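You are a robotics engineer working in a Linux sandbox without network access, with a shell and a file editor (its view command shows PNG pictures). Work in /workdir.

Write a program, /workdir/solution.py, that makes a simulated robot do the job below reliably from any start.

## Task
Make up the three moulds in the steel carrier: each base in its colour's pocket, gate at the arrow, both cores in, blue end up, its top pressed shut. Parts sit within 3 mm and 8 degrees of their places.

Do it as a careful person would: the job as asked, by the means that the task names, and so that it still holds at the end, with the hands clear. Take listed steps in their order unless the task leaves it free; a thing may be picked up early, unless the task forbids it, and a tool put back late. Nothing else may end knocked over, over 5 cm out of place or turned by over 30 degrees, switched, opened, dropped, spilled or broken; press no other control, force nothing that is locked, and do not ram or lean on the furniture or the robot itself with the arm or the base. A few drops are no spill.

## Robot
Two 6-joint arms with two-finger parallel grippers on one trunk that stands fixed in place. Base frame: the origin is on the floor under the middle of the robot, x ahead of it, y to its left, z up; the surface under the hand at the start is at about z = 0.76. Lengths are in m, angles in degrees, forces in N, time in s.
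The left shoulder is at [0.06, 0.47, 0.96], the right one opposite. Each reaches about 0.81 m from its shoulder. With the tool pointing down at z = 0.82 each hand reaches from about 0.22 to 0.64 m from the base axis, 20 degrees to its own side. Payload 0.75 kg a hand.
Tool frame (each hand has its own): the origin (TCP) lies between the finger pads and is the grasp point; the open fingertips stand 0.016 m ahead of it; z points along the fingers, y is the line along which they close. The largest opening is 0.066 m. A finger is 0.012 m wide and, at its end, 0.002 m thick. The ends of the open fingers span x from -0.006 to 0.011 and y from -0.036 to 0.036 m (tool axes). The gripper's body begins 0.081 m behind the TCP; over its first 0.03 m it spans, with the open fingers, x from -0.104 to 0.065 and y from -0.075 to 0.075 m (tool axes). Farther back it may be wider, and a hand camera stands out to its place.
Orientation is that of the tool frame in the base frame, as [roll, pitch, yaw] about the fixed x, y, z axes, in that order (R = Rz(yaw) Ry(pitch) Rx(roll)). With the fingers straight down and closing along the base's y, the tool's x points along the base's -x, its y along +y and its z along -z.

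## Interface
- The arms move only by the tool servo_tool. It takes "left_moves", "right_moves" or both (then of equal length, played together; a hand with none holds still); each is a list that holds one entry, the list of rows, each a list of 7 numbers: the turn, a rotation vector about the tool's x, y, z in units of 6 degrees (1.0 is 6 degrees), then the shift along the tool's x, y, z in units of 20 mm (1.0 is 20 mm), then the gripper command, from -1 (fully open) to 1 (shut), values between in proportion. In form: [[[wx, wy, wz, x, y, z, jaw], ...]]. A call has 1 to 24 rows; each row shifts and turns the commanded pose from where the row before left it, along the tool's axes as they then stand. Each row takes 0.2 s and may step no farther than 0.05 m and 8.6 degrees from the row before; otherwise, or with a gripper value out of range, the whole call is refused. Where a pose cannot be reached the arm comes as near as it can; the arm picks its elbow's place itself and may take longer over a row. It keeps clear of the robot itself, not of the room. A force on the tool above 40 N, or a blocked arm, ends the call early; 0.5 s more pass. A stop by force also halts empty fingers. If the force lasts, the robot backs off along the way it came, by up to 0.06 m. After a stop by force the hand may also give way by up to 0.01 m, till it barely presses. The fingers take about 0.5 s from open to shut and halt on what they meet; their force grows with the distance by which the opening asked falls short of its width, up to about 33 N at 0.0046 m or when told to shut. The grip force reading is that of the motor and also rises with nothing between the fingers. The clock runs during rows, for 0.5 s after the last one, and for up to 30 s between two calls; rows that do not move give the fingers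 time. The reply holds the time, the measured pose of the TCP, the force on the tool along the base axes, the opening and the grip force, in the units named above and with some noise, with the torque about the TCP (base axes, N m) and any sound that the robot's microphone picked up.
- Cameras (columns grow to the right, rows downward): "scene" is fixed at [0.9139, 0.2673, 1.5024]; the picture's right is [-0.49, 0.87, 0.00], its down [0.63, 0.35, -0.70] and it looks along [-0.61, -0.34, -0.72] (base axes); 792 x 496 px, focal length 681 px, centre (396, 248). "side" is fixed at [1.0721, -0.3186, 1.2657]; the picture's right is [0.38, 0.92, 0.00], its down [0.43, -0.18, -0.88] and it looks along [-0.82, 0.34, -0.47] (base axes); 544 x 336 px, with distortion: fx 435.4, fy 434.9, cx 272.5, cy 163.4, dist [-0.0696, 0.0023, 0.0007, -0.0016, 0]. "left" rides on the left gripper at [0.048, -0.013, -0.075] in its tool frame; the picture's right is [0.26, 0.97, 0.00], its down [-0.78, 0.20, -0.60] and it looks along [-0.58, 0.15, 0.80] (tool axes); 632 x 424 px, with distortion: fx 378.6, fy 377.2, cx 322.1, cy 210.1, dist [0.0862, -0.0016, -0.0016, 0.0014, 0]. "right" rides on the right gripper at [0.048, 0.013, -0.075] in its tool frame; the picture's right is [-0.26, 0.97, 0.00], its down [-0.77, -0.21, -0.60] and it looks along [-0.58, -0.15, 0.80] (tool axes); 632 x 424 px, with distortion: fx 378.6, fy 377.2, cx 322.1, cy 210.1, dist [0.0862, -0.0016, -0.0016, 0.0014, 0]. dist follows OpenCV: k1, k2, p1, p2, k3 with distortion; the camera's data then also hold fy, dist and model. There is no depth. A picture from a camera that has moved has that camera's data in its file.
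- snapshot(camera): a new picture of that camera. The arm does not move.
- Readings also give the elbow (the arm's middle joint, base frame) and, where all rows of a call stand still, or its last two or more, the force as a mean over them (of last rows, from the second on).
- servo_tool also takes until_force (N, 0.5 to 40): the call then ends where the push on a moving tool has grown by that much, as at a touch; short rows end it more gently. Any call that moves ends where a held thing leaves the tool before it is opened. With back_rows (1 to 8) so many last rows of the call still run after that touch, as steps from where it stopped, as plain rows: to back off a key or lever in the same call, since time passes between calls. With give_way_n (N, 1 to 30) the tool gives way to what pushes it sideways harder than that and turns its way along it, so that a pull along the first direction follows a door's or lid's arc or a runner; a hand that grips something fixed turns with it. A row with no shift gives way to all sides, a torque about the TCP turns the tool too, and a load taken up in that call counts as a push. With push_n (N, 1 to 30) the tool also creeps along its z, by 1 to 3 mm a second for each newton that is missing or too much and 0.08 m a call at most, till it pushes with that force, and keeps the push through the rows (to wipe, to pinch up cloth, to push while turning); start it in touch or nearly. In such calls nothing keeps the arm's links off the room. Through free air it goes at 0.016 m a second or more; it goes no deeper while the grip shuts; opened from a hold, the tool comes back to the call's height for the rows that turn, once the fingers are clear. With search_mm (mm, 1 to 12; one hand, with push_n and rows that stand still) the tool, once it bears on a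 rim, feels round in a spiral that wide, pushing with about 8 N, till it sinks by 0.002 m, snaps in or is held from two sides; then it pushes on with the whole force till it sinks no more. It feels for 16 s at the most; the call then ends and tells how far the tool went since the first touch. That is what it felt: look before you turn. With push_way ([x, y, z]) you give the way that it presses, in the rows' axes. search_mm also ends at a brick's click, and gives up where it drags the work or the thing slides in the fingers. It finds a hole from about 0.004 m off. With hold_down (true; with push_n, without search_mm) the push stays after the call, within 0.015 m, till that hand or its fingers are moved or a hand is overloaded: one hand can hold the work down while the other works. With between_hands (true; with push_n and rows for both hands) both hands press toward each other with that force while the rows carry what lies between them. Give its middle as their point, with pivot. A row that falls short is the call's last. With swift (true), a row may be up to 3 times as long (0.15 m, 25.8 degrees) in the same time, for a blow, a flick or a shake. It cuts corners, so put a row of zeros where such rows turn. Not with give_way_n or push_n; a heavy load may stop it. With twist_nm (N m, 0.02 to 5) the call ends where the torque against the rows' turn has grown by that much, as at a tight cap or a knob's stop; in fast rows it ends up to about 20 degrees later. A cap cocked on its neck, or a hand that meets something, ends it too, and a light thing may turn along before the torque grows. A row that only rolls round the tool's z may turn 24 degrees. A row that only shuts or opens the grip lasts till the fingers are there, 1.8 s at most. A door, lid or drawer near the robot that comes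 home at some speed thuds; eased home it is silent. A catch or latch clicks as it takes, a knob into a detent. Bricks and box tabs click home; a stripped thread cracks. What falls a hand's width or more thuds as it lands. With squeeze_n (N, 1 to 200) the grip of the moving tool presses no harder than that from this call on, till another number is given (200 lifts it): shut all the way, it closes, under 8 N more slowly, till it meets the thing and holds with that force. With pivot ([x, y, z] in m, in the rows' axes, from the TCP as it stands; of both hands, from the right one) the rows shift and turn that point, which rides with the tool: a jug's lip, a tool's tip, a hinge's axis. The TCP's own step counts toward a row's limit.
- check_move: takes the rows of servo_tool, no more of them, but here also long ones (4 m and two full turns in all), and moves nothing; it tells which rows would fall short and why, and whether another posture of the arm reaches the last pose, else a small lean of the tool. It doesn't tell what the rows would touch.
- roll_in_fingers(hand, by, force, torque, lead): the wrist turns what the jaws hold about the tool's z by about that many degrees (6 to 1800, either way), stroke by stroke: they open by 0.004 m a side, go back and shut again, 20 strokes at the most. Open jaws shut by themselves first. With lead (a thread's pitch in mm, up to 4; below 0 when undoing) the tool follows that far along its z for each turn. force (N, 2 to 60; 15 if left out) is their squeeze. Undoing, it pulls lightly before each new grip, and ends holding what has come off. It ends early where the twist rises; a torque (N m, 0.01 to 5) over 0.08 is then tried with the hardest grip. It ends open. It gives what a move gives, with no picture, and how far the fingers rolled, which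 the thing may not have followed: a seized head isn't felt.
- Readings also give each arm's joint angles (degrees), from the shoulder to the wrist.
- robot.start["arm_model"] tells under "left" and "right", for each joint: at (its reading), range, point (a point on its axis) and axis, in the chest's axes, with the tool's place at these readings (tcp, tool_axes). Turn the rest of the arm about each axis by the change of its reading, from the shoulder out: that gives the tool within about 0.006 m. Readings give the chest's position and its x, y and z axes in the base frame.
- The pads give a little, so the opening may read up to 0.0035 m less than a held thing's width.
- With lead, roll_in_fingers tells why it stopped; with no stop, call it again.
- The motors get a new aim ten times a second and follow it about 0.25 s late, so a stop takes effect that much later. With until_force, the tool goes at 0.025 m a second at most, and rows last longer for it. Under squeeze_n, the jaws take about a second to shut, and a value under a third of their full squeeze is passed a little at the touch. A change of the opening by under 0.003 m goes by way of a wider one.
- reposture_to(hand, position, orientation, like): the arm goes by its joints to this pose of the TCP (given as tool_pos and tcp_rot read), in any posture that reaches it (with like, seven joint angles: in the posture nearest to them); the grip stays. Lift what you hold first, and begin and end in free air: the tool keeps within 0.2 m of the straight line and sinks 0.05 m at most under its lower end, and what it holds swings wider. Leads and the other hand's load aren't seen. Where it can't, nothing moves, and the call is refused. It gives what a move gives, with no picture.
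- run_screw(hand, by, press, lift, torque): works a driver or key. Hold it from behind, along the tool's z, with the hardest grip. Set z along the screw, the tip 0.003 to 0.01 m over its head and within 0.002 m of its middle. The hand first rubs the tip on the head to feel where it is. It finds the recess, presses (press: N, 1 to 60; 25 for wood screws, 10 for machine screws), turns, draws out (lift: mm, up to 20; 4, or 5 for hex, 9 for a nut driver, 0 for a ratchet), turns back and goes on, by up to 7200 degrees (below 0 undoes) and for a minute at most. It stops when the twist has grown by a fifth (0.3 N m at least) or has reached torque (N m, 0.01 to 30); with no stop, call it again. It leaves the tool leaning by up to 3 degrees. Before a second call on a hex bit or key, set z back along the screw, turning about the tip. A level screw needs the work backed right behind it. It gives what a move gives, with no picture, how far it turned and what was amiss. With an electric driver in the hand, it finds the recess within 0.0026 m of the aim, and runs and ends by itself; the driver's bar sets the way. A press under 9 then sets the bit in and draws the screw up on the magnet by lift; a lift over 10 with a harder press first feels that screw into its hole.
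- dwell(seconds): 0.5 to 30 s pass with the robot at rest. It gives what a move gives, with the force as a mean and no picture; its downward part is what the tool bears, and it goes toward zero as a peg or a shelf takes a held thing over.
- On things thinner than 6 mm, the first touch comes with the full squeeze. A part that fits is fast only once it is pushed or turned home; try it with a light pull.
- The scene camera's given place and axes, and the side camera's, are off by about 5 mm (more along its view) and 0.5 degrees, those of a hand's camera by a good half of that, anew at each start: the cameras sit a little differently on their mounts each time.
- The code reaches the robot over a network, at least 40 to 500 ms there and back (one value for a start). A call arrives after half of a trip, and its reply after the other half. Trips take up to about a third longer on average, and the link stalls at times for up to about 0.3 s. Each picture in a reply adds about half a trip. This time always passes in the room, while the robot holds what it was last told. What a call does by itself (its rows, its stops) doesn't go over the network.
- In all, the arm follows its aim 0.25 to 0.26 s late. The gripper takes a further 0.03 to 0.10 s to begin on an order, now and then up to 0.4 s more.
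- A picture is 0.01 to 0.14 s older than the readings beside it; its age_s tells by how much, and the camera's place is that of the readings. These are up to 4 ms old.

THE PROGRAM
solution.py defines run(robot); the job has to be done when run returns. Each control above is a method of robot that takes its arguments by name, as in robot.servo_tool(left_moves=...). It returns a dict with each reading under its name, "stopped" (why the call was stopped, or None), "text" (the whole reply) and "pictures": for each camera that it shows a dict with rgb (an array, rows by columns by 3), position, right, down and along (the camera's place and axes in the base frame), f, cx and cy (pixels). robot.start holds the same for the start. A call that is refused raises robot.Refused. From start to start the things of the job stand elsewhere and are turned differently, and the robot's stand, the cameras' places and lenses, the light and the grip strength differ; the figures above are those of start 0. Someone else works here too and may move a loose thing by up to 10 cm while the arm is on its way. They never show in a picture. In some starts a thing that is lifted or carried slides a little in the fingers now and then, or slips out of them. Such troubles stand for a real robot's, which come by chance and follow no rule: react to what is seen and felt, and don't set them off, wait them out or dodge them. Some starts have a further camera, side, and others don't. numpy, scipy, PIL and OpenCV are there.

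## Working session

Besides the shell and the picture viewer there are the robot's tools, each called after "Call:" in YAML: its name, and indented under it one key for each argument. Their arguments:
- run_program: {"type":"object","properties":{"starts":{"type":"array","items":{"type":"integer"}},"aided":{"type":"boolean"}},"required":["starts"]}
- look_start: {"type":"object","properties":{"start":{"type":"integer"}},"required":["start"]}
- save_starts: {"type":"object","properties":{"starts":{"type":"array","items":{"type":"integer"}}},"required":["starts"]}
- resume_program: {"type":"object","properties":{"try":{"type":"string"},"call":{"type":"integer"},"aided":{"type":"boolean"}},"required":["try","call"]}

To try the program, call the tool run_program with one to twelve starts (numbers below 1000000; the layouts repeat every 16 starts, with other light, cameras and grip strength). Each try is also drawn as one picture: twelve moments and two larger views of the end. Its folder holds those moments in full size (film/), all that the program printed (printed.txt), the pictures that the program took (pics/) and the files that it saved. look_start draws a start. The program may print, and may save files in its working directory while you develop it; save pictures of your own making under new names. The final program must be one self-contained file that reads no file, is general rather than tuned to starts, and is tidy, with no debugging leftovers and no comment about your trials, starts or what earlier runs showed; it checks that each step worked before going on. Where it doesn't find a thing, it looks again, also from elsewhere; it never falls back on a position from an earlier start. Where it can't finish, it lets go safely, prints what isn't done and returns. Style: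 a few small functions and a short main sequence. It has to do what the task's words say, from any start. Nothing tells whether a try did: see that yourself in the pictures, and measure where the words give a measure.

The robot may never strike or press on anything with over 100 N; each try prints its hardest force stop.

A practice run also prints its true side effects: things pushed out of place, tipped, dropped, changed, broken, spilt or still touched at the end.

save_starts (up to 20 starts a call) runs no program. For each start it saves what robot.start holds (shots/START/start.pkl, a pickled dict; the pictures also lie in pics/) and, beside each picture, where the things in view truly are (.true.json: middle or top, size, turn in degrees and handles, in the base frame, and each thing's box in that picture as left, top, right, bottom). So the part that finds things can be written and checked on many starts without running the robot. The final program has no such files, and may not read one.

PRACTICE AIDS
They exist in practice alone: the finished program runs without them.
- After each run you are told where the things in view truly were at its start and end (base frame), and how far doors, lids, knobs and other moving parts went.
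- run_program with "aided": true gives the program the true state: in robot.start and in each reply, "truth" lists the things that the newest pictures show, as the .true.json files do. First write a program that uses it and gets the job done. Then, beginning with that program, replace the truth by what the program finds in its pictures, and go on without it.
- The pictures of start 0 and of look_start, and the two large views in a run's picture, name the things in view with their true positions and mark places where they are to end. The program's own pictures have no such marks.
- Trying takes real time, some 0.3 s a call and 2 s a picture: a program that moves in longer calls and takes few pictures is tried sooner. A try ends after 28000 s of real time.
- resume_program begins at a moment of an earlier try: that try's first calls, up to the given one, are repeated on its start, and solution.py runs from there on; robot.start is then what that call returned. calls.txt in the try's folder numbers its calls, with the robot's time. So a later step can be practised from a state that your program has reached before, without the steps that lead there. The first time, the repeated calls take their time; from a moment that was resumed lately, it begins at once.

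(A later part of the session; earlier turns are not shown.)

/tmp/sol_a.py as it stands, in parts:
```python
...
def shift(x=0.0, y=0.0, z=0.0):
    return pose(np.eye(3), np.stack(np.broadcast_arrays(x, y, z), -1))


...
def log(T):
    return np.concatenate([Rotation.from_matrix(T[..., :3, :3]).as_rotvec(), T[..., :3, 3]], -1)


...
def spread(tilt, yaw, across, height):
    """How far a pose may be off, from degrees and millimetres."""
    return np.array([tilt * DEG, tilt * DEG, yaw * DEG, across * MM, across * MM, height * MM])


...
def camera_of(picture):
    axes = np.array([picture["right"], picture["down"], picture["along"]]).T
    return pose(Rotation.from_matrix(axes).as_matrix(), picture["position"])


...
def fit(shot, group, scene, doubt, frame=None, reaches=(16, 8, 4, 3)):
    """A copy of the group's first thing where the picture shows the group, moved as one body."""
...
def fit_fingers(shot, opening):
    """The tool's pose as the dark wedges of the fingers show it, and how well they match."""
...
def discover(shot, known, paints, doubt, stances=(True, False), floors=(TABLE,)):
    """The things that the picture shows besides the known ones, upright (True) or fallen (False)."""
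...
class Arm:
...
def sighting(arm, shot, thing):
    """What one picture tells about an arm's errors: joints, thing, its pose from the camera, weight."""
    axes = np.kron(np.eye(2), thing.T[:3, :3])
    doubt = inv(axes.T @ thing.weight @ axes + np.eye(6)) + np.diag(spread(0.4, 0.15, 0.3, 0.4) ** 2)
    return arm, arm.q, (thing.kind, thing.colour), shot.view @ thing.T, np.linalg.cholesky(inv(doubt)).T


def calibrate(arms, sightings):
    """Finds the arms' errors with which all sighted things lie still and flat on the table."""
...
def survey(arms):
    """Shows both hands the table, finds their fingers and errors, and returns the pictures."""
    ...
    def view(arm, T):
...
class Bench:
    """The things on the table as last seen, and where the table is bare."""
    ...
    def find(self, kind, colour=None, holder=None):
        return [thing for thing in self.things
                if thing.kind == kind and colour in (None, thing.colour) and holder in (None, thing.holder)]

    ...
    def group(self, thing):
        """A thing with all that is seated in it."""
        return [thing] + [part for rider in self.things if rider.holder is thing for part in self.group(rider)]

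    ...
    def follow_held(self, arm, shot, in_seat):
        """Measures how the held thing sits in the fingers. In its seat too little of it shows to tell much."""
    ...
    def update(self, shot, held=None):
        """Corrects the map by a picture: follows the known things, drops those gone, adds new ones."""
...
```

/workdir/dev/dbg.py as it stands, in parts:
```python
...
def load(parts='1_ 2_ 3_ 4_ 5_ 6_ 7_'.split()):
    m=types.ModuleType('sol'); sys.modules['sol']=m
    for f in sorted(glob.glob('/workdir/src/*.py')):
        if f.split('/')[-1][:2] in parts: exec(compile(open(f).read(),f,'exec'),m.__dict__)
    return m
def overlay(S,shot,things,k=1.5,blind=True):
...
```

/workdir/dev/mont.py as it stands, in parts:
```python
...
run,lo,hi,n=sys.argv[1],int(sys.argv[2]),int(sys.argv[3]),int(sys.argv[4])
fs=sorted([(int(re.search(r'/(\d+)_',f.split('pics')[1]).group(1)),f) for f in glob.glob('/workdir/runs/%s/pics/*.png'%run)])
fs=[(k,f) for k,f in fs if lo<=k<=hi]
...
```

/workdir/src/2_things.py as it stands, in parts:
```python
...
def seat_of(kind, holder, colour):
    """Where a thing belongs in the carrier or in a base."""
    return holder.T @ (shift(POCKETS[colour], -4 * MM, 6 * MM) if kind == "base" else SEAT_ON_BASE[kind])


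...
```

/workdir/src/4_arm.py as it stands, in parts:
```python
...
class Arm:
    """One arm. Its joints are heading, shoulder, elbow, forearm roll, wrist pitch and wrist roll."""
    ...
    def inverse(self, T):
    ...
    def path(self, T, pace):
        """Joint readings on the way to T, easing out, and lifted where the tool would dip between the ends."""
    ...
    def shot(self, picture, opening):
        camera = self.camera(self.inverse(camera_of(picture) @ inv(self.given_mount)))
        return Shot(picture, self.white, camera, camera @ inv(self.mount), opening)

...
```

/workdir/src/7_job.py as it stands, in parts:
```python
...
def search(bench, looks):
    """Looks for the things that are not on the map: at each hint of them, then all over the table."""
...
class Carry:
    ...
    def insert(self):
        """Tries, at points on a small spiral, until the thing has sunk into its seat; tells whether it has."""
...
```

View /workdir/dev/mont.png

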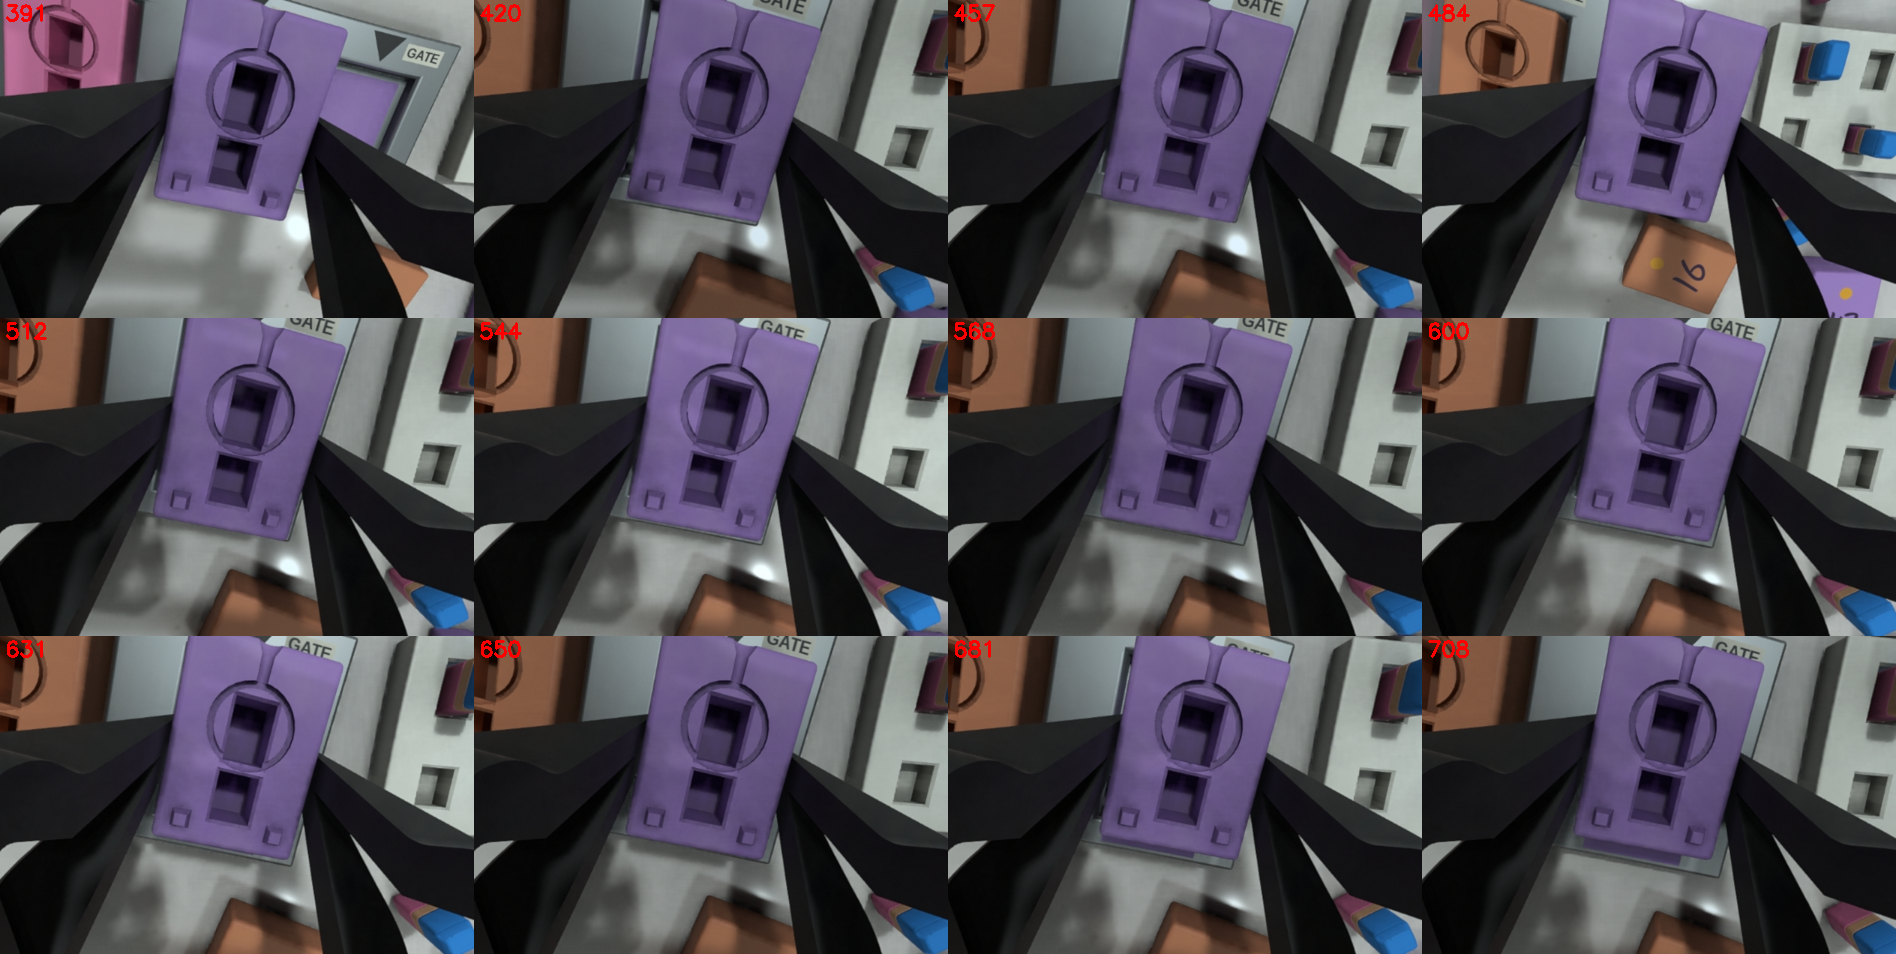

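```bash
cd /workdir && cat > dev/replay.py <<'E'
import sys;sys.path.insert(0,'/workdir/dev')
import dbg,pickle,glob,re,json,cv2,numpy as np
np.set_printoptions(precision=1,suppress=True,linewidth=220,sign=' ')
S=dbg.load()
run='/workdir/runs/031_start20005'
start=pickle.load(open('/workdir/runs/032_start20005/survey.pkl','rb'))['start']
class R: pass
R.start=start
def pic(k):
    f=glob.glob(run+'/pics/%03d_*.png'%k)[0]; j=json.load(open(f[:-3]+'json')); j['rgb']=cv2.imread(f)[...,::-1].copy(); return f.split('_')[-1][:-4],j
ks=sorted(int(re.search(r'pics/(\d+)_',f).group(1)) for f in glob.glob(run+'/pics/*.png'))[4:]
arms={h:S.Arm(R,h) for h in('left','right')}
def setq(a,p): a.q=a.inverse(S.camera_of(p)@S.inv(a.given_mount))
si=[]
for k in ks[:20]:
    h,p=pic(k); a=arms[h]; setq(a,p); shot=a.shot(p,.066); fg=S.fit_fingers(shot,.066)
    if fg[1]>a.mount_score: a.mount,a.mount_score=S.inv(shot.view@fg[0]),fg[1]
    si+=[S.sighting(a,shot,t) for t in S.discover(shot,[],S.POCKETS,S.spread(4,20,20,20),stances=[True])]
S.calibrate(list(arms.values()),si)
for a in arms.values(): print(a.side,a.mount_score,a.errors*np.r_[[57.3]*12,[1000]*6])
B=S.Bench(list(arms.values()))
for k in ks[:21]:
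    h,p=pic(k); B.update(arms[h].shot(p,.066))
def d(t): return '%s/%s %s y%.1f t%.1f s%.2f'%(t.kind,t.colour[:2],(t.middle-[0,0,S.TABLE])*1000,np.degrees(np.arctan2(t.T[1,0],t.T[0,0])),np.degrees(np.arccos(np.clip(t.T[2,2],-1,1))),t.score)
def rel(A,B): return S.log(S.inv(A)@B)*([57.3]*3+[1000]*3)
if __name__=='__main__':
  for t in B.things: print(d(t))
  a=arms['left']; car=B.find('carrier')[0]
  for colour,k0,k1 in (('pink',73,111),('brown',145,350),('purple',387,708)):
    t=B.find('base',colour)[0]; first=True
    for k in [k for k in ks if k0<=k<=k1]:
        h,p=pic(k); setq(a,p); shot=a.shot(p,.044)
        if first:
            # thing was lifted about 30 mm straight up
            best=max((S.fit(shot,[S.replace(t,T=S.shift(z=z/1000)@t.T)],[],S.spread(3,5,5,6),reaches=(24,12,6,3,3)) for z in range(0,40,4)),key=lambda u:u.score)
            a.held,a.in_hand=t,S.inv(shot.tool)@best.T; first=False
        B.follow_held(a,shot,False); B.update(shot,t)
        print(k,'%.2f'%t.score,'rel',rel(S.seat_of('base',car,colour),t.T),d(car),'inhand',rel(np.eye(4),S.inv(a.in_hand))[3:])
        cv2.imwrite('/tmp/o%03d.jpg'%k,dbg.overlay(S,shot,B.things,1.5)[...,::-1])
    a.held=None; t.holder=car; t.T=S.seat_of('base',car,colour)
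    for k in [k for k in ks if k1<k<k1+26]:
        h,p=pic(k); setq(a,p); shot=a.shot(p,.066); B.update(shot); print('  ',k,d(car))
E
python3 dev/replay.py 2>&1 | cut -c1-190 | head -130
```

```text
left 0.9977633273525396 [ 1.  -0.3  0.6 -3.1 -0.8 -3.5  0.2 -0.1 -0.1 -0.  -0.1 -0.1 -0.   0.8 -1.2 -0.   3.2 -0.3]
right 0.9606938211701478 [-1.1 -0.3  0.   4.2 -0.5 -6.9 -0.  -0.2 -0.1  0.1  0.1 -0.1 -0.2 -2.2  4.   0.  -3.2 -0.1]
base/pu [ 375.8  222.6   12.8] y128.5 t0.3 s0.93
carrier/st [ 458.3   38.4    7.2] y-97.5 t0.0 s0.97
base/pi [ 326.3  109.2   12.3] y87.0 t0.2 s0.98
base/br [ 333.3   26.3   12.1] y-100.5 t0.2 s0.97
top/br [341.7 -66.3  10. ] y-17.7 t0.0 s1.00
narrow/bl [ 391.1 -195.8   16.2] y-150.3 t0.0 s0.94
narrow/bl [ 378.  -132.9   15.5] y33.7 t0.0 s0.79
top/pi [ 417.2 -316.6   10.4] y59.8 t0.1 s0.98
top/pu [ 317.3 -179.6   10. ] y-86.8 t0.0 s1.00
broad/bl [ 477.7 -125.    19.9] y90.4 t0.3 s0.92
narrow/bl [ 437.4 -167.    17.3] y90.3 t0.2 s0.63
broad/bl [ 520.8 -125.6   15.7] y106.9 t0.1 s0.89
broad/bl [ 520.9 -205.1   15.9] y167.2 t0.1 s0.92
73 0.85 rel [  -0.5    0.5 -175.1   19.5 -137.3   20.8] carrier/st [ 458.3   38.4    7.2] y-97.5 t0.0 s0.97 inhand [ 0.1 -3.1 30.2]
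79 0.87 rel [-0.2 -0.3  0.3 74.3  0.4 52.7] carrier/st [ 458.5   37.9    7. ] y-97.6 t0.0 s0.99 inhand [ 0.2 -3.2 30.2]
81 0.84 rel [ 0.3  0.3 -0.1  2.1 -0.  53.1] carrier/st [ 457.9   38.3    7. ] y-97.7 t0.0 s0.99 inhand [ 0.1 -3.1 30.3]
88 0.87 rel [-0.  -0.1  0.2  1.4 -0.5 12.6] carrier/st [ 458.1   38.2    7.2] y-97.6 t0.0 s0.98 inhand [ 0.1 -3.2 30.3]
94 0.82 rel [ 0.1 -0.1 -0.1  0.8  0.  11.7] carrier/st [ 458.1   38.2    7.3] y-97.6 t0.1 s0.97 inhand [ 0.1 -3.2 30.2]
101 0.83 rel [ 0.1 -0.2  0.1  1.9 -0.4 11.2] carrier/st [ 458.3   38.2    7.2] y-97.6 t0.0 s0.99 inhand [ 0.1 -3.2 30.2]
107 0.84 rel [ 0.1 -0.   0.2  1.2 -0.4 10.9] carrier/st [ 458.1   38.3    7.2] y-97.5 t0.0 s0.98 inhand [ 0.1 -3.2 30.2]
111 0.86 rel [ 0.2  0.1 -0.1  0.9  0.9  0.5] carrier/st [ 458.3   38.5    7.2] y-97.5 t0.1 s0.96 inhand [ 0.2 -3.2 30.1]
   116 carrier/st [ 458.    37.7    6.8] y-97.6 t0.0 s0.85
   118 carrier/st [ 458.1   37.7    6.7] y-97.7 t0.1 s0.89
   132 carrier/st [ 457.9   37.9    7. ] y-97.6 t0.0 s0.90
   134 carrier/st [ 457.9   37.9    7. ] y-97.6 t0.0 s0.90
   136 carrier/st [ 457.9   37.9    7. ] y-97.6 t0.0 s0.90
145 0.82 rel [  -1.    -0.6   -3.2   27.9 -118.8   22.6] carrier/st [ 457.9   37.9    7. ] y-97.6 t0.0 s0.90 inhand [ 0.1 -4.1 27.6]
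148 0.86 rel [  0.3   0.6   0.    0.1   0.   53.1] carrier/st [ 458.    37.4    6.8] y-97.6 t0.1 s0.84 inhand [ 0.1 -4.1 27.7]
155 0.85 rel [-0.3  0.4 -0.   0.3 -1.5 11.5] carrier/st [ 458.1   37.6    6.4] y-97.6 t0.0 s0.83 inhand [ 0.1 -4.1 27.7]
160 0.83 rel [ 0.5 -0.1  0.1  1.8  0.1 11.4] carrier/st [ 458.    37.7    6.3] y-97.6 t0.1 s0.90 inhand [ 0.1 -4.1 27.6]
167 0.80 rel [ 0.4 -0.4 -0.1  2.6  0.3 12.9] carrier/st [ 458.1   37.7    6.1] y-97.6 t0.1 s0.90 inhand [ 0.1 -4.1 27.6]
173 0.81 rel [ 0.4  0.1 -0.1  0.6  1.1 11.6] carrier/st [ 458.1   37.5    6.5] y-97.6 t0.1 s0.89 inhand [ 0.1 -4.2 27.6]
177 0.86 rel [ 0.5  0.1 -0.2  0.7  1.7  8.2] carrier/st [ 458.3   37.2    6.4] y-97.6 t0.1 s0.79 inhand [ 0.1 -4.1 27.7]
183 0.85 rel [ 0.3 -0.   0.1  1.2 -0.2 13.4] carrier/st [ 458.1   37.6    6.1] y-97.6 t0.1 s0.89 inhand [ 0.1 -4.2 27.6]
189 0.84 rel [ 0.6 -0.3  0.3  3.1  2.7 15.3] carrier/st [ 458.1   37.8    6.2] y-97.6 t0.1 s0.93 inhand [ 0.1 -4.1 27.7]
196 0.83 rel [ 0.8 -0.5 -0.1  3.1  1.8 13.2] carrier/st [ 458.    37.5    6.1] y-97.6 t0.1 s0.92 inhand [ 0.1 -4.2 27.6]
198 0.85 rel [ 0.2 -0.1 -0.1  1.1 -0.7 13. ] carrier/st [ 458.    37.5    6.4] y-97.6 t0.1 s0.89 inhand [ 0.1 -4.2 27.6]
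201 0.84 rel [-0.3 -0.5 -0.2  1.5  0.4  8.3] carrier/st [ 458.2   37.4    6.3] y-97.6 t0.1 s0.83 inhand [ 0.2 -4.3 27.5]
208 0.81 rel [ 0.4 -0.3  0.2  2.8  1.7 14.9] carrier/st [ 457.9   37.5    6.5] y-97.6 t0.1 s0.93 inhand [ 0.2 -4.3 27.4]
214 0.84 rel [-0.1 -0.1  0.1  1.7 -0.1 12.5] carrier/st [ 458.    37.3    6.6] y-97.6 t0.1 s0.89 inhand [ 0.2 -4.3 27.5]
216 0.81 rel [ 0.2  0.1 -0.2  2.2  0.  13.1] carrier/st [ 458.1   37.5    6.3] y-97.6 t0.1 s0.91 inhand [ 0.2 -4.3 27.5]
221 0.85 rel [-0.   0.  -0.1  1.6 -0.7 10.6] carrier/st [ 457.9   37.4    6.4] y-97.6 t0.1 s0.87 inhand [ 0.2 -4.3 27.4]
224 0.84 rel [-0.5  0.  -0.1  1.2  0.3  8.3] carrier/st [ 458.1   37.5    6.5] y-97.6 t0.1 s0.81 inhand [ 0.2 -4.4 27.4]
227 0.87 rel [-0.4  0.  -0.1  0.6 -1.2 53.9] carrier/st [ 458.2   37.5    6.7] y-97.6 t0.1 s0.87 inhand [ 0.2 -4.3 27.6]
231 0.84 rel [-0.   0.1  0.1  0.8 -0.2 12.5] carrier/st [ 458.3   37.5    6.5] y-97.5 t0.1 s0.89 inhand [ 0.2 -4.4 27.5]
238 0.82 rel [ 0.5 -0.   0.2  2.1  1.6 13.9] carrier/st [ 458.1   37.5    6.2] y-97.6 t0.1 s0.92 inhand [ 0.2 -4.4 27.3]
241 0.84 rel [-0.2 -0.  -0.  -0.2 -0.7  9.8] carrier/st [ 458.1   37.5    6.4] y-97.6 t0.1 s0.78 inhand [ 0.2 -4.4 27.4]
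247 0.84 rel [-0.2 -0.1 -0.1  1.3 -0.1 10.6] carrier/st [ 458.2   37.5    6.1] y-97.5 t0.1 s0.87 inhand [ 0.2 -4.4 27.5]
250 0.84 rel [-0.1  0.  -0.2  0.5  1.5  7.6] carrier/st [ 458.1   37.3    6.4] y-97.6 t0.1 s0.80 inhand [ 0.2 -4.4 27.5]
257 0.84 rel [-0.3  0.3 -0.3  0.5 -2.9  9.2] carrier/st [ 458.    37.6    6.4] y-97.5 t0.1 s0.83 inhand [ 0.2 -4.4 27.6]
263 0.84 rel [ 0.4  0.2 -0.1  1.6 -1.1 11.9] carrier/st [ 458.2   37.5    6.2] y-97.5 t0.1 s0.91 inhand [ 0.2 -4.4 27.4]
267 0.84 rel [ 0.1  0.1 -0.   1.3 -1.  10.8] carrier/st [ 457.8   37.5    6.3] y-97.5 t0.1 s0.91 inhand [ 0.2 -4.4 27.4]
274 0.84 rel [ 0.3  0.2 -0.2  2.2 -0.6 10. ] carrier/st [ 457.9   37.5    6.5] y-97.5 t0.1 s0.91 inhand [ 0.2 -4.4 27.4]
276 0.83 rel [-0.4 -0.3 -0.6  3.8 -0.8  8.5] carrier/st [ 458.    37.6    6.6] y-97.4 t0.1 s0.94 inhand [ 0.2 -4.5 27.3]
278 0.79 rel [-0.3  0.3  0.2  1.6  0.7 12.4] carrier/st [ 458.1   37.5    6.3] y-97.5 t0.1 s0.94 inhand [ 0.2 -4.6 27.3]
284 0.84 rel [-0.4  0.1 -0.2  2.4 -1.3  8.9] carrier/st [ 457.8   37.4    6.4] y-97.5 t0.1 s0.93 inhand [ 0.2 -4.5 27.3]
291 0.84 rel [-0.1 -0.  -0.2  0.4 -0.4 10.4] carrier/st [ 457.8   37.6    6.5] y-97.5 t0.1 s0.88 inhand [ 0.2 -4.5 27.3]
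297 0.79 rel [  0.2   0.3   0.    1.7   0.7  11.2] carrier/st [ 458.    37.5    6.3] y-97.5 t0.1 s0.93 inhand [ 0.2 -4.6 27.3]
300 0.83 rel [-0.5 -0.5  0.   3.   1.7  8.5] carrier/st [ 458.    37.5    6.4] y-97.5 t0.1 s0.92 inhand [ 0.2 -4.5 27.3]
303 0.85 rel [ 0.1 -0.2  0.   2.  -1.9 54.3] carrier/st [ 458.1   37.5    6.6] y-97.6 t0.1 s0.86 inhand [ 0.2 -4.5 27.4]
307 0.81 rel [ 0.1 -0.2  0.1  0.6 -0.3 11.8] carrier/st [ 457.9   37.6    6.5] y-97.5 t0.1 s0.88 inhand [ 0.2 -4.6 27.3]
312 0.82 rel [ 0.3  0.1 -0.   0.2 -0.6 12. ] carrier/st [ 457.8   37.3    6.3] y-97.5 t0.1 s0.89 inhand [ 0.2 -4.6 27.3]
317 0.85 rel [ 0.1  0.1  0.   0.7 -1.2 12.5] carrier/st [ 458.    37.5    6.4] y-97.5 t0.1 s0.91 inhand [ 0.2 -4.6 27.3]
319 0.85 rel [ 0.1  0.   0.   0.5 -1.1 12.9] carrier/st [ 458.    37.6    6.5] y-97.5 t0.1 s0.92 inhand [ 0.2 -4.6 27.3]
322 0.85 rel [-0.2 -0.4 -0.   0.3  0.8  6.9] carrier/st [ 458.    37.7    6.6] y-97.5 t0.1 s0.82 inhand [ 0.2 -4.6 27.3]
329 0.78 rel [ 0.2 -0.1  0.1  2.4 -0.2 12.4] carrier/st [ 458.    37.6    6.3] y-97.5 t0.1 s0.92 inhand [ 0.2 -4.7 27.2]
335 0.85 rel [ 0.1 -0.2 -0.2  4.4 -1.3 12. ] carrier/st [ 457.9   37.5    6.6] y-97.5 t0.1 s0.94 inhand [ 0.2 -4.7 27.3]
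339 0.82 rel [ 0.6  0.1  0.1  2.6 -0.5 11. ] carrier/st [ 457.9   37.5    6.6] y-97.5 t0.1 s0.93 inhand [ 0.2 -4.7 27.2]
345 0.85 rel [-0.2  0.1  0.1  1.2 -1.1 12.3] carrier/st [ 458.2   37.6    6.2] y-97.5 t0.1 s0.91 inhand [ 0.2 -4.7 27.3]
350 0.84 rel [ 0.3  0.2 -0.1  0.7  0.7  1.7] carrier/st [ 458.    37.9    6.7] y-97.5 t0.1 s0.73 inhand [ 0.3 -4.6 27.2]
   354 carrier/st [ 458.3   37.6    6.8] y-97.6 t0.1 s0.87
   356 carrier/st [ 458.3   37.6    6.5] y-97.6 t0.1 s0.86
   368 carrier/st [ 458.2   37.5    6.4] y-97.6 t0.0 s0.80
   372 carrier/st [ 458.4   37.5    6.7] y-97.7 t0.0 s0.96
   374 carrier/st [ 458.4   37.5    6.7] y-97.7 t0.0 s0.96
387 0.84 rel [  -0.9    0.  -133.7 -246.6 -101.4   26. ] carrier/st [ 458.4   37.5    6.7] y-97.7 t0.0 s0.96 inhand [ 0.2 -7.  25.5]
391 0.78 rel [ -0.9  -0.   -0.5 -71.5   1.   53.7] carrier/st [ 457.9   37.4    7. ] y-97.5 t0.1 s0.85 inhand [ 0.2 -7.  25.5]
394 0.84 rel [-0.2 -0.2 -0.1  1.6  1.3 53.8] carrier/st [ 457.9   36.7    6.9] y-97.6 t0.1 s0.80 inhand [ 0.2 -7.  25.3]
397 0.79 rel [ 0.3  0.6 -0.4  1.1 -0.1 12.3] carrier/st [ 457.9   36.5    6.9] y-97.6 t0.0 s0.88 inhand [ 0.2 -7.  25.4]
403 0.79 rel [ 0.5 -0.8 -0.3  2.7  1.8 12.6] carrier/st [ 457.7   36.6    6.9] y-97.5 t0.0 s0.74 inhand [ 0.2 -7.  25.3]
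409 0.78 rel [ 0.4 -0.5 -0.3  4.   0.8 13.5] carrier/st [ 457.6   36.4    6.9] y-97.5 t0.0 s0.75 inhand [ 0.2 -7.  25.4]
415 0.80 rel [ 0.8  0.1 -0.1  2.6  0.5 14. ] carrier/st [ 457.8   36.6    7. ] y-97.5 t0.0 s0.86 inhand [ 0.2 -7.  25.3]
420 0.76 rel [-0.6 -0.8 -0.2  5.1  1.3  7.7] carrier/st [ 457.8   36.6    7. ] y-97.5 t0.0 s0.86 inhand [ 0.2 -7.2 25. ]
426 0.79 rel [-0.1 -0.5 -0.1  2.7  1.  14.4] carrier/st [ 457.9   36.7    7. ] y-97.5 t0.0 s0.76 inhand [ 0.2 -7.2 25. ]
432 0.80 rel [ 0.1 -0.3 -0.1  1.1  0.4 13.3] carrier/st [ 457.8   36.7    7. ] y-97.5 t0.0 s0.86 inhand [ 0.2 -7.2 25.1]
438 0.81 rel [ 0.6 -0.4 -0.2  4.9  1.  16. ] carrier/st [ 457.7   36.7    7. ] y-97.5 t0.0 s0.76 inhand [ 0.2 -7.2 25.1]
445 0.82 rel [ 1.  -0.5 -0.1  4.3  2.4 16.9] carrier/st [ 457.8   36.6    6.9] y-97.5 t0.0 s0.73 inhand [ 0.2 -7.2 25.1]
451 0.74 rel [-0.2 -1.9  0.1  5.   2.2  7.9] carrier/st [ 457.8   36.6    6.9] y-97.5 t0.0 s0.73 inhand [ 0.3 -7.5 25. ]
457 0.81 rel [-0.4  0.   0.   2.6  0.1 12.6] carrier/st [ 457.8   36.4    6.9] y-97.5 t0.0 s0.81 inhand [ 0.3 -7.5 24.7]
463 0.81 rel [ 0.3 -0.3 -0.4  5.2  2.3 15. ] carrier/st [ 457.6   36.5    7. ] y-97.4 t0.0 s0.70 inhand [ 0.3 -7.5 24.7]
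469 0.80 rel [ 0.6 -0.1 -0.1  2.9  1.1 13.3] carrier/st [ 457.6   36.5    7. ] y-97.4 t0.0 s0.80 inhand [ 0.3 -7.4 24.7]
476 0.81 rel [ 0.1  0.2 -0.   1.  -0.5  9.6] carrier/st [ 457.6   36.6    7. ] y-97.4 t0.0 s0.82 inhand [ 0.3 -7.5 24.7]
479 0.71 rel [ 0.5 -1.1 -0.   4.9  1.6  8.7] carrier/st [ 457.6   36.6    7. ] y-97.4 t0.0 s0.82 inhand [ 0.3 -7.5 24.7]
482 0.83 rel [  0.9  -0.5   0.  -70.    0.4  61.5] carrier/st [ 457.8   37.7    7. ] y-97.4 t0.1 s0.89 inhand [ 0.2 -7.5 24.9]
484 0.85 rel [ 0.5 -0.9  0.   1.9  1.4 62.8] carrier/st [ 457.6   37.     6.9] y-97.5 t0.1 s0.81 inhand [ 0.2 -7.5 24.7]
490 0.83 rel [ 0.2  0.1  0.2  1.  -0.5 12.9] carrier/st [ 457.5   36.6    6.8] y-97.5 t0.0 s0.87 inhand [ 0.2 -7.6 24.8]
493 0.81 rel [ 0.   0.1 -0.1  0.6  0.4 11.9] carrier/st [ 457.6   36.7    6.9] y-97.5 t0.0 s0.83 inhand [ 0.2 -7.6 24.8]
500 0.82 rel [ 0.3  0.2 -0.1  1.   1.6 11.2] carrier/st [ 457.6   36.6    6.9] y-97.5 t0.0 s0.76 inhand [ 0.2 -7.5 24.8]
502 0.81 rel [ 0.1 -0.2 -0.1  0.5  0.2 10.8] carrier/st [ 457.7   36.5    6.9] y-97.4 t0.0 s0.82 inhand [ 0.2 -7.6 24.7]
506 0.71 rel [ 0.9 -0.5 -0.3  0.5  2.4  7.5] carrier/st [ 457.8   36.6    6.9] y-97.3 t0.0 s0.87 inhand [ 0.3 -7.6 25.1]
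512 0.82 rel [ 0.3  0.3  0.1  2.3 -0.3 12.5] carrier/st [ 457.7   36.5    6.9] y-97.3 t0.0 s0.88 inhand [ 0.2 -7.6 24.7]
518 0.82 rel [ 0.6 -0.8 -0.4  4.8  0.  13.9] carrier/st [ 457.7   36.6    7. ] y-97.3 t0.0 s0.78 inhand [ 0.2 -7.6 24.8]
524 0.81 rel [ 0.3  0.1  0.   1.5 -0.5 12.2] carrier/st [ 457.7   36.7    7. ] y-97.3 t0.0 s0.86 inhand [ 0.2 -7.6 24.7]
527 0.82 rel [ 0.2 -0.1  0.   1.6 -1.  13. ] carrier/st [ 457.6   36.8    7. ] y-97.3 t0.0 s0.84 inhand [ 0.2 -7.6 24.7]
532 0.74 rel [-0.5 -0.7 -0.3  3.7  0.7  7.9] carrier/st [ 457.6   36.8    7. ] y-97.3 t0.0 s0.84 inhand [ 0.3 -7.7 24.5]
538 0.83 rel [-0.6 -0.1 -0.2  0.6 -1.2  9.9] carrier/st [ 457.4   36.6    7. ] y-97.3 t0.0 s0.85 inhand [ 0.2 -7.7 24.6]
544 0.83 rel [ 0.7 -0.1 -0.1  1.9  1.8 14.1] carrier/st [ 457.5   36.6    7. ] y-97.3 t0.0 s0.83 inhand [ 0.2 -7.7 24.5]
548 0.84 rel [-0.2  0.3  0.3  1.7  0.3 12.5] carrier/st [ 457.7   36.4    6.9] y-97.3 t0.0 s0.77 inhand [ 0.2 -7.7 24.5]
554 0.75 rel [ 0.1  0.1 -0.   1.2  1.6 11.2] carrier/st [ 457.6   36.5    7. ] y-97.3 t0.0 s0.82 inhand [ 0.2 -7.7 24.5]
558 0.74 rel [ 0.2 -1.3 -0.1  3.9  3.2  8. ] carrier/st [ 457.7   36.6    7. ] y-97.3 t0.0 s0.85 inhand [ 0.3 -7.8 24.7]
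562 0.83 rel [  0.1  -0.2   0.1 -71.7   0.1  59. ] carrier/st [ 458.    37.6    6.9] y-97.4 t0.1 s0.89 inhand [ 0.2 -7.8 24.6]
564 0.86 rel [ 0.3 -0.3 -0.2  0.1  2.  62.1] carrier/st [ 457.7   37.     6.9] y-97.4 t0.1 s0.86 inhand [ 0.2 -7.8 24.5]
566 0.84 rel [ 0.3 -0.1 -0.2  0.1 -1.  11.4] carrier/st [ 457.7   36.7    6.8] y-97.4 t0.0 s0.84 inhand [ 0.2 -7.9 24.4]
568 0.84 rel [ 0.3  0.2 -0.3  0.2 -0.6 11.2] carrier/st [ 457.4   36.8    6.9] y-97.4 t0.0 s0.85 inhand [ 0.2 -7.9 24.5]
574 0.84 rel [ 0.5 -0.2 -0.   2.   0.4 16. ] carrier/st [ 457.7   36.7    6.9] y-97.4 t0.0 s0.86 inhand [ 0.2 -7.8 24.4]
580 0.84 rel [-0.3  0.6 -0.2 -0.9 -1.2  9.2] carrier/st [ 457.7   36.8    7. ] y-97.4 t0.0 s0.83 inhand [ 0.2 -7.9 24.5]
583 0.74 rel [-0.  -0.5 -0.4  0.9  1.8  7.4] carrier/st [ 457.8   36.6    6.8] y-97.3 t0.0 s0.81 inhand [ 0.3 -8.  24.4]
587 0.85 rel [-0.5  0.5  0.1  2.3 -0.4 12.4] carrier/st [ 457.7   36.6    6.9] y-97.3 t0.0 s0.88 inhand [ 0.3 -8.  24.1]
593 0.85 rel [ 0.1 -0.4 -0.   2.7  0.2 12.3] carrier/st [ 457.7   36.7    7. ] y-97.3 t0.0 s0.79 inhand [ 0.3 -8.  24.1]
600 0.84 rel [-0.1  0.3  0.   1.9  0.2 11.7] carrier/st [ 457.6   36.7    7. ] y-97.3 t0.0 s0.81 inhand [ 0.3 -8.  24.1]
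606 0.84 rel [ 0.2 -0.3 -0.1  3.1 -0.7 12.7] carrier/st [ 457.6   36.8    7. ] y-97.3 t0.0 s0.85 inhand [ 0.2 -8.  24.1]
609 0.75 rel [-0.2 -0.1 -0.3  0.9  1.   7.7] carrier/st [ 457.8   36.8    6.9] y-97.3 t0.0 s0.84 inhand [ 0.3 -8.1 24.3]
613 0.75 rel [-0.4  0.  -0.   0.9  0.5 12.4] carrier/st [ 457.7   36.7    6.9] y-97.3 t0.0 s0.83 inhand [ 0.3 -8.1 24. ]
619 0.75 rel [ 0.2 -0.2 -0.1  0.   0.6 11.2] carrier/st [ 457.8   36.9    7. ] y-97.2 t0.0 s0.84 inhand [ 0.3 -8.1 24.2]
625 0.75 rel [ 0.   0.1  0.  -0.2  0.3 11.4] carrier/st [ 457.7   36.9    7. ] y-97.2 t0.0 s0.81 inhand [ 0.3 -8.1 24.1]
631 0.84 rel [ 0.3  0.1 -0.   1.5 -0.1 12.6] carrier/st [ 457.4   36.6    6.9] y-97.3 t0.0 s0.74 inhand [ 0.3 -8.1 24. ]
635 0.75 rel [ 0.4 -0.2 -0.2  0.5 -0.2  7.6] carrier/st [ 457.7   36.4    6.8] y-97.2 t0.0 s0.79 inhand [ 0.3 -8.1 24.3]
638 0.84 rel [  0.1   0.1   0.5 -73.4  -0.8  59.8] carrier/st [ 457.8   37.4    7. ] y-97.3 t0.1 s0.88 inhand [ 0.2 -8.1 24.3]
```

```bash
cd /workdir && python3 -c "
import cv2,numpy as np
a=[cv2.imread('/tmp/o%03d.jpg'%k) for k in (391,493,635,224)]
cv2.imwrite('dev/mont.png',np.vstack([np.hstack(a[:2]),np.hstack(a[2:])]))"; sed -n 150,256p runs/032_start20005/log.txt | grep -v "held\|look" | cut -c1-150
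```

```text
 179     go l z27.9 err [ 0.6 -0.8  0.1] 0.5 F [-0.9  1.9  2.4] w55.7 
 181     jaw 0.0 -> 45.3 F26
 181   picked
 182     go l z58.1 err [-2.5 -1.5 -0.1] 0.3 F [ 1.4 -1.6 -3.4] w45.3 
 182     miss [  -0.6    1.3   -3.4 -123.8  -16.7   25. ] TRUE tilt 0 yaw -101.0 z 45 rel [-128.  -16.] est [-127.5  -16. ] z 43.7
 184     go l z89.2 err [ 0.6  2.2 -1.5] 0.4 F [-0.3  0.6 -4.7] w45.3 
 186     go l z88.3 err [-1.4  0.8 -2.5] 0.4 F [-8.4  8.5 -0.9] w45.3 
 186     miss [ 0.5 -0.3 -0.1 -1.9  0.4 52.5] TRUE tilt 1 yaw -98.0 z 73 rel [-6.  0.] est [-5.9  0.8] z 71.2
 188     go l z45.1 err [-0.9  0.8 -1.5] 0.4 F [-0.6  0.9  1.2] w45.3 
 189     go l z45.1 err [-1.   0.7 -1.4] 0.4 F [ 6.6 -7.8 -3.7] w45.3 
 190     go l z45.1 err [ 0.6 -1.4  3.3] 0.5 F [ 1.8 -1.6 -2.9] w45.3 
 191     go l z45.1 err [-1.  -0.3 -0.8] 0.3 F [ 1.6 -1.4  2.4] w45.3 
 192     go l z45.1 err [-1.2  0.8 -3.3] 0.5 F [-8.2  9.  -0.4] w45.3 
 192     miss [ 0.3  0.4 -0.1 -1.9 -0.2  8.9] TRUE tilt 1 yaw -98.0 z 29 rel [-6.  0.] est [-5.8  0.2] z 27.2
 193     go l z44.7 err [ 0.5  1.2 -2.7] 0.3 F [-0.4 -0.1 -4.5] w45.3 
 194     go l z44.7 err [ 0.4  0.6 -1. ] 0.2 F [ 1.6 -2.7 -3.7] w45.3 
 196     go l z44.7 err [-0.1  0.3  0.6] 0.4 F [-0.5  0.5 -3.4] w45.3 
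 196     miss [ 0.4 -0.4 -0.2 -0.3 -0.7 12.8] TRUE tilt 1 yaw -98.0 z 33 rel [-4. -1.] est [-4.4 -0.2] z 31.0
 197     go l z39.4 err [-0.1 -1.5  2.4] 0.4 F [-1.7  1.2  7.1] w45.3 contact
 198     go l z35.7 err [ 0.4 -1.9  5.5] 0.5 F [-10.   12.1   6.4] w45.3 contact
 198     miss [-0.2  0.4 -0.4 -0.4 -3.1  8.4] TRUE tilt 0 yaw -98.0 z 28 rel [-4. -3.] est [-4.3 -2.5] z 26.8
 200     go l z44.7 err [ 2.2 -0.5  3.4] 0.5 F [ 8.8 -9.5 -2.7] w45.3 
 201     go l z44.7 err [-1.  -1.8 -0.7] 0.2 F [ 0.7  0.2  1.7] w45.3 
 202     go l z44.7 err [-0.6 -2.  -0.8] 0.3 F [  7.8 -10.1  -2.6] w45.3 
 203     go l z44.7 err [-0.1 -0.   0.1] 0.2 F [ 3.8 -5.7 -3.4] w45.3 
 203     miss [-0.2  0.1 -0.1 -1.1 -0.9 12.2] TRUE tilt 0 yaw -98.0 z 32 rel [-5. -1.] est [-5.  -0.4] z 30.4
 205     go l z44.4 err [ 0.8  2.   2.4] 0.2 F [ 0.7 -1.2 -4. ] w45.3 
 206     go l z44.4 err [-0.3 -1.  -1. ] 0.2 F [-2.1  3.7  0.3] w45.3 
 207     go l z44.4 err [-0.7 -1.5  1. ] 0.3 F [ 6.9 -9.3 -2.6] w45.3 
 208     go l z44.4 err [-0.6 -0.4 -3.2] 0.4 F [-2.   3.4  1.4] w45.3 
 209     go l z44.4 err [-0.5 -0.2 -3.2] 0.4 F [ 0.8 -2.2 -3.8] w45.3 
 209     miss [ 0.2  0.2 -0.2 -1.6 -0.8  8.9] TRUE tilt 1 yaw -98.0 z 29 rel [-5. -1.] est [-5.5 -0.4] z 27.0
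 210     go l z44.4 err [ 0.5 -1.1  1.9] 0.3 F [ 2.2 -3.6 -4.1] w45.3 
 211     go l z44.4 err [-1.4  1.8 -2.6] 0.2 F [-4.7  5.5 -0.1] w45.3 
 212     go l z44.4 err [ 0.6  1.   0.6] 0.1 F [-8.3  8.5  0.3] w45.3 
 213     go l z44.4 err [ 1.4  0.1  1.5] 0.1 F [-2.   2.9  0.5] w45.3 
 215     go l z44.4 err [ 1.8 -0.1  2. ] 0.4 F [ 3.5 -3.6 -3.6] w45.3 
 215     miss [-0.3 -0.5 -0.1  1.4 -1.  13.9] TRUE tilt 1 yaw -97.0 z 34 rel [-3. -1.] est [-2.7 -0.4] z 32.0
 216     go l z44.4 err [ 1.8  0.   2.4] 0.4 F [-2.6  3.2  0.3] w45.3 
 217     go l z44.4 err [ 0.5 -0.1  0.5] 0.2 F [-1.8  2.7  1.6] w45.3 
 217     miss [-0.  -0.2 -0.2 -0.5 -0.8 12.3] TRUE tilt 1 yaw -98.0 z 32 rel [-5. -1.] est [-4.5 -0.3] z 30.6
 219     go l z38.8 err [ 0.3 -0.2  2.6] 0.3 F [ 1.7 -0.9  3.7] w45.3 contact
 220     go l z35.4 err [ 1.1 -0.1  5. ] 0.3 F [-7.3 10.8  6.2] w45.3 contact
 220     miss [-0.1  0.4  0.   0.1 -0.9  7.8] TRUE tilt 0 yaw -97.0 z 28 rel [-4. -1.] est [-3.8 -0.4] z 26.2
 221     go l z44.5 err [ 1.2 -2.1 -0.3] 0.4 F [ 5.4 -6.  -3.5] w45.3 
 222     go l z44.5 err [ 2.  -2.3  3.3] 0.7 F [  8.7 -10.9  -2.3] w45.3 
 223     go l z44.5 err [-0.9  1.7 -2.5] 0.2 F [-2.3  3.3  0.1] w45.3 
 224     go l z44.5 err [-1.3  2.5 -2.9] 0.5 F [-4.3  6.5 -0.2] w45.3 
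 226     go l z44.5 err [-1.2  2.2 -2.8] 0.5 F [-4.4  7.4 -0.6] w45.3 
 226     miss [ 0.2  0.6 -0.2 -2.   0.4  8.6] TRUE tilt 1 yaw -98.0 z 29 rel [-6.  0.] est [-5.8  0.9] z 26.8
 227     go l z44.4 err [ 1.5 -2.2  5. ] 0.8 F [ 0.3  0.5 -4.5] w45.3 
 228     go l z44.4 err [-1.   0.2 -2.8] 0.6 F [-6.8  7.   1.5] w45.3 
 229     go l z44.4 err [ 0.8  0.   0.1] 0.5 F [ 0.2  0.4 -3.1] w45.3 
 230     go l z44.4 err [ 1.4 -0.3  0.9] 0.3 F [ 7.6 -9.4 -3.1] w45.3 
 231     go l z44.4 err [-0.5  1.7  0.6] 0.2 F [ 6.6 -7.7 -4.1] w45.3 
 231     miss [ 0.1 -0.2 -0.2 -1.  -0.2 12.5] TRUE tilt 1 yaw -98.0 z 32 rel [-5.  0.] est [-5.   0.3] z 30.8
 233     go l z44.4 err [ 2.  -1.4  2.5] 0.4 F [-8.1  9.2  0.2] w45.3 
 234     go l z44.4 err [ 2.3 -1.8  3.8] 0.3 F [ 0.3  0.3 -3.2] w45.3 
 235     go l z44.4 err [ 0.6  0.4  0.7] 0.5 F [  9.5 -10.5  -3.2] w45.3 
 236     go l z44.4 err [ 0.1 -0.1  1.1] 0.5 F [-3.7  5.3  0.8] w45.3 
 236     miss [-0.  -0.6 -0.1 -0.2 -1.9 12.8] TRUE tilt 1 yaw -98.0 z 33 rel [-4. -2.] est [-4.3 -1.4] z 31.3
 237     go l z44.6 err [ 0.8  0.5  0.6] 0.3 F [-3.8  2.4  1.1] w45.3 
 238     go l z44.6 err [-0.1  0.3 -0.6] 0.2 F [-6.5  8.1 -0.4] w45.3 
 238     miss [ 0.2  0.1 -0.1 -0.9 -1.3 11.4] TRUE tilt 1 yaw -98.0 z 31 rel [-5. -2.] est [-4.9 -0.8] z 29.9
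 240     go l z38.0 err [ 0.4  2.5 -2. ] 0.4 F [-2.1  4.3  2.3] w45.3 contact
 241     go l z30.0 err [ 1.2  1.2  3.2] 0.3 F [-13.1  18.1   6.4] w45.3 contact
 242     go l z29.5 err [ 1.4  1.3  3.3] 0.4 F [-3.8  6.6 13.3] w45.3 contact
 242     miss [-0.1  0.3 -0.3  0.5 -0.8  0.2] TRUE tilt 0 yaw -98.0 z 20 rel [-3.  0.] est [-3.4 -0.2] z 19.0
 244     jaw 55.8 -> 56.2 F1
 246     go l z59.8 err [-1.6 -2.8  5.3] 0.7 F [ 1.  -2.5 -3. ] w56.0 
 247     go l z84.7 err [-1.1  0.5  1.1] 0.2 F [-8.9  9.9  0.4] w65.7 
 247   PLACED base/br [ 455.3   38.1   18.6] y-97 t0 s0.91 in steel [ 0.1 -0.1 -0.   0.2  0.4  0. ] TRUE tilt 0 yaw -98.0 z 20 rel [-3.  0.] est [-3.6
 249     go l z87.8 err [-2.1  1.7 -1.2] 0.7 F [ 7.7 -9.5 -2.1] w65.7 
 250     jaw 0.0 -> 0.1 F21
 252     go l z53.5 err [ 0.2  1.6 -5.2] 0.6 F [ 0.4 -1.8  1.9] w0.1 
```

View /workdir/dev/mont.png

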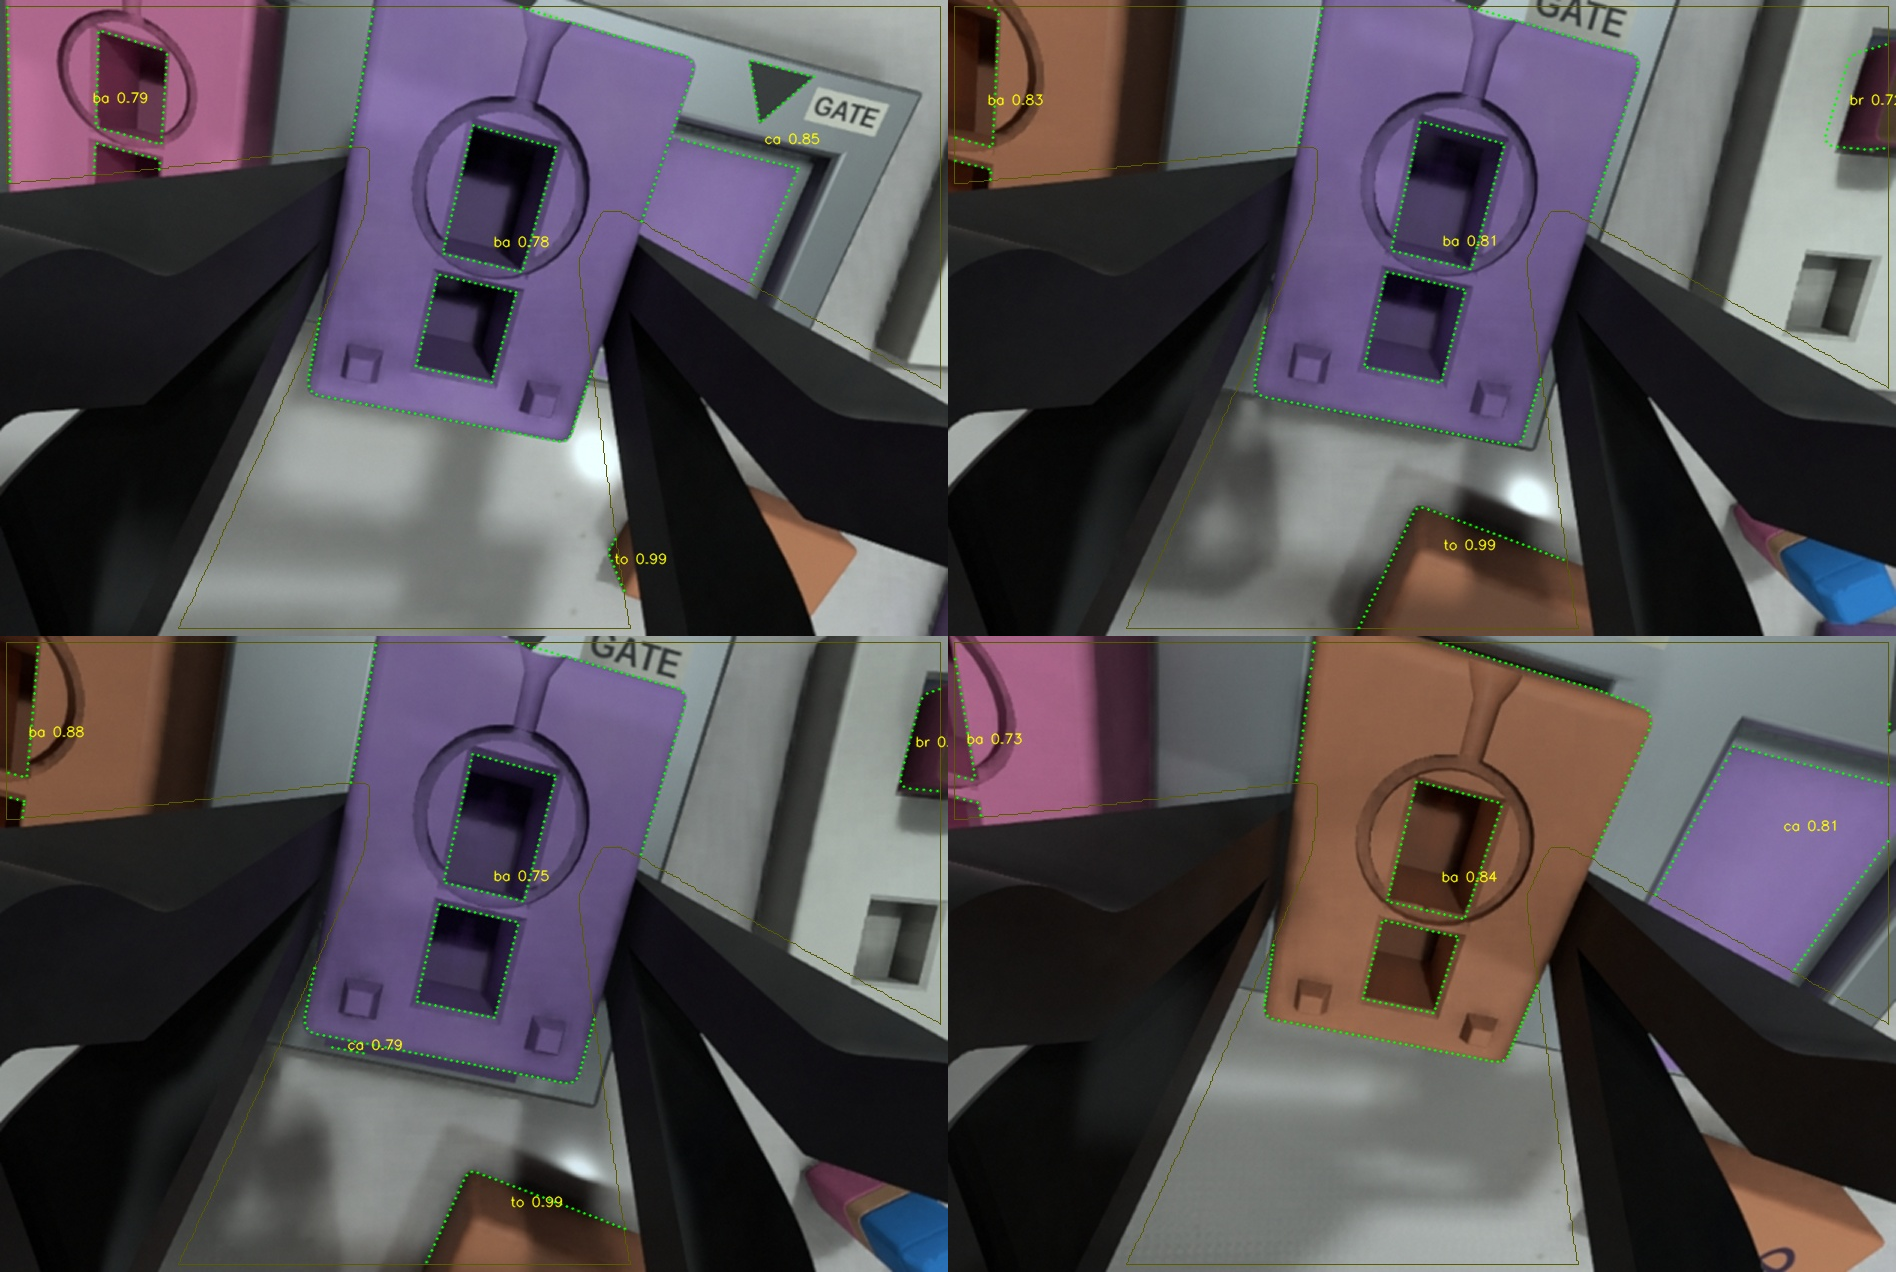

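```bash
cd /workdir && cmp solution.py dev/sol_031.py && echo "final file in place"
```

```text
final file in place
```

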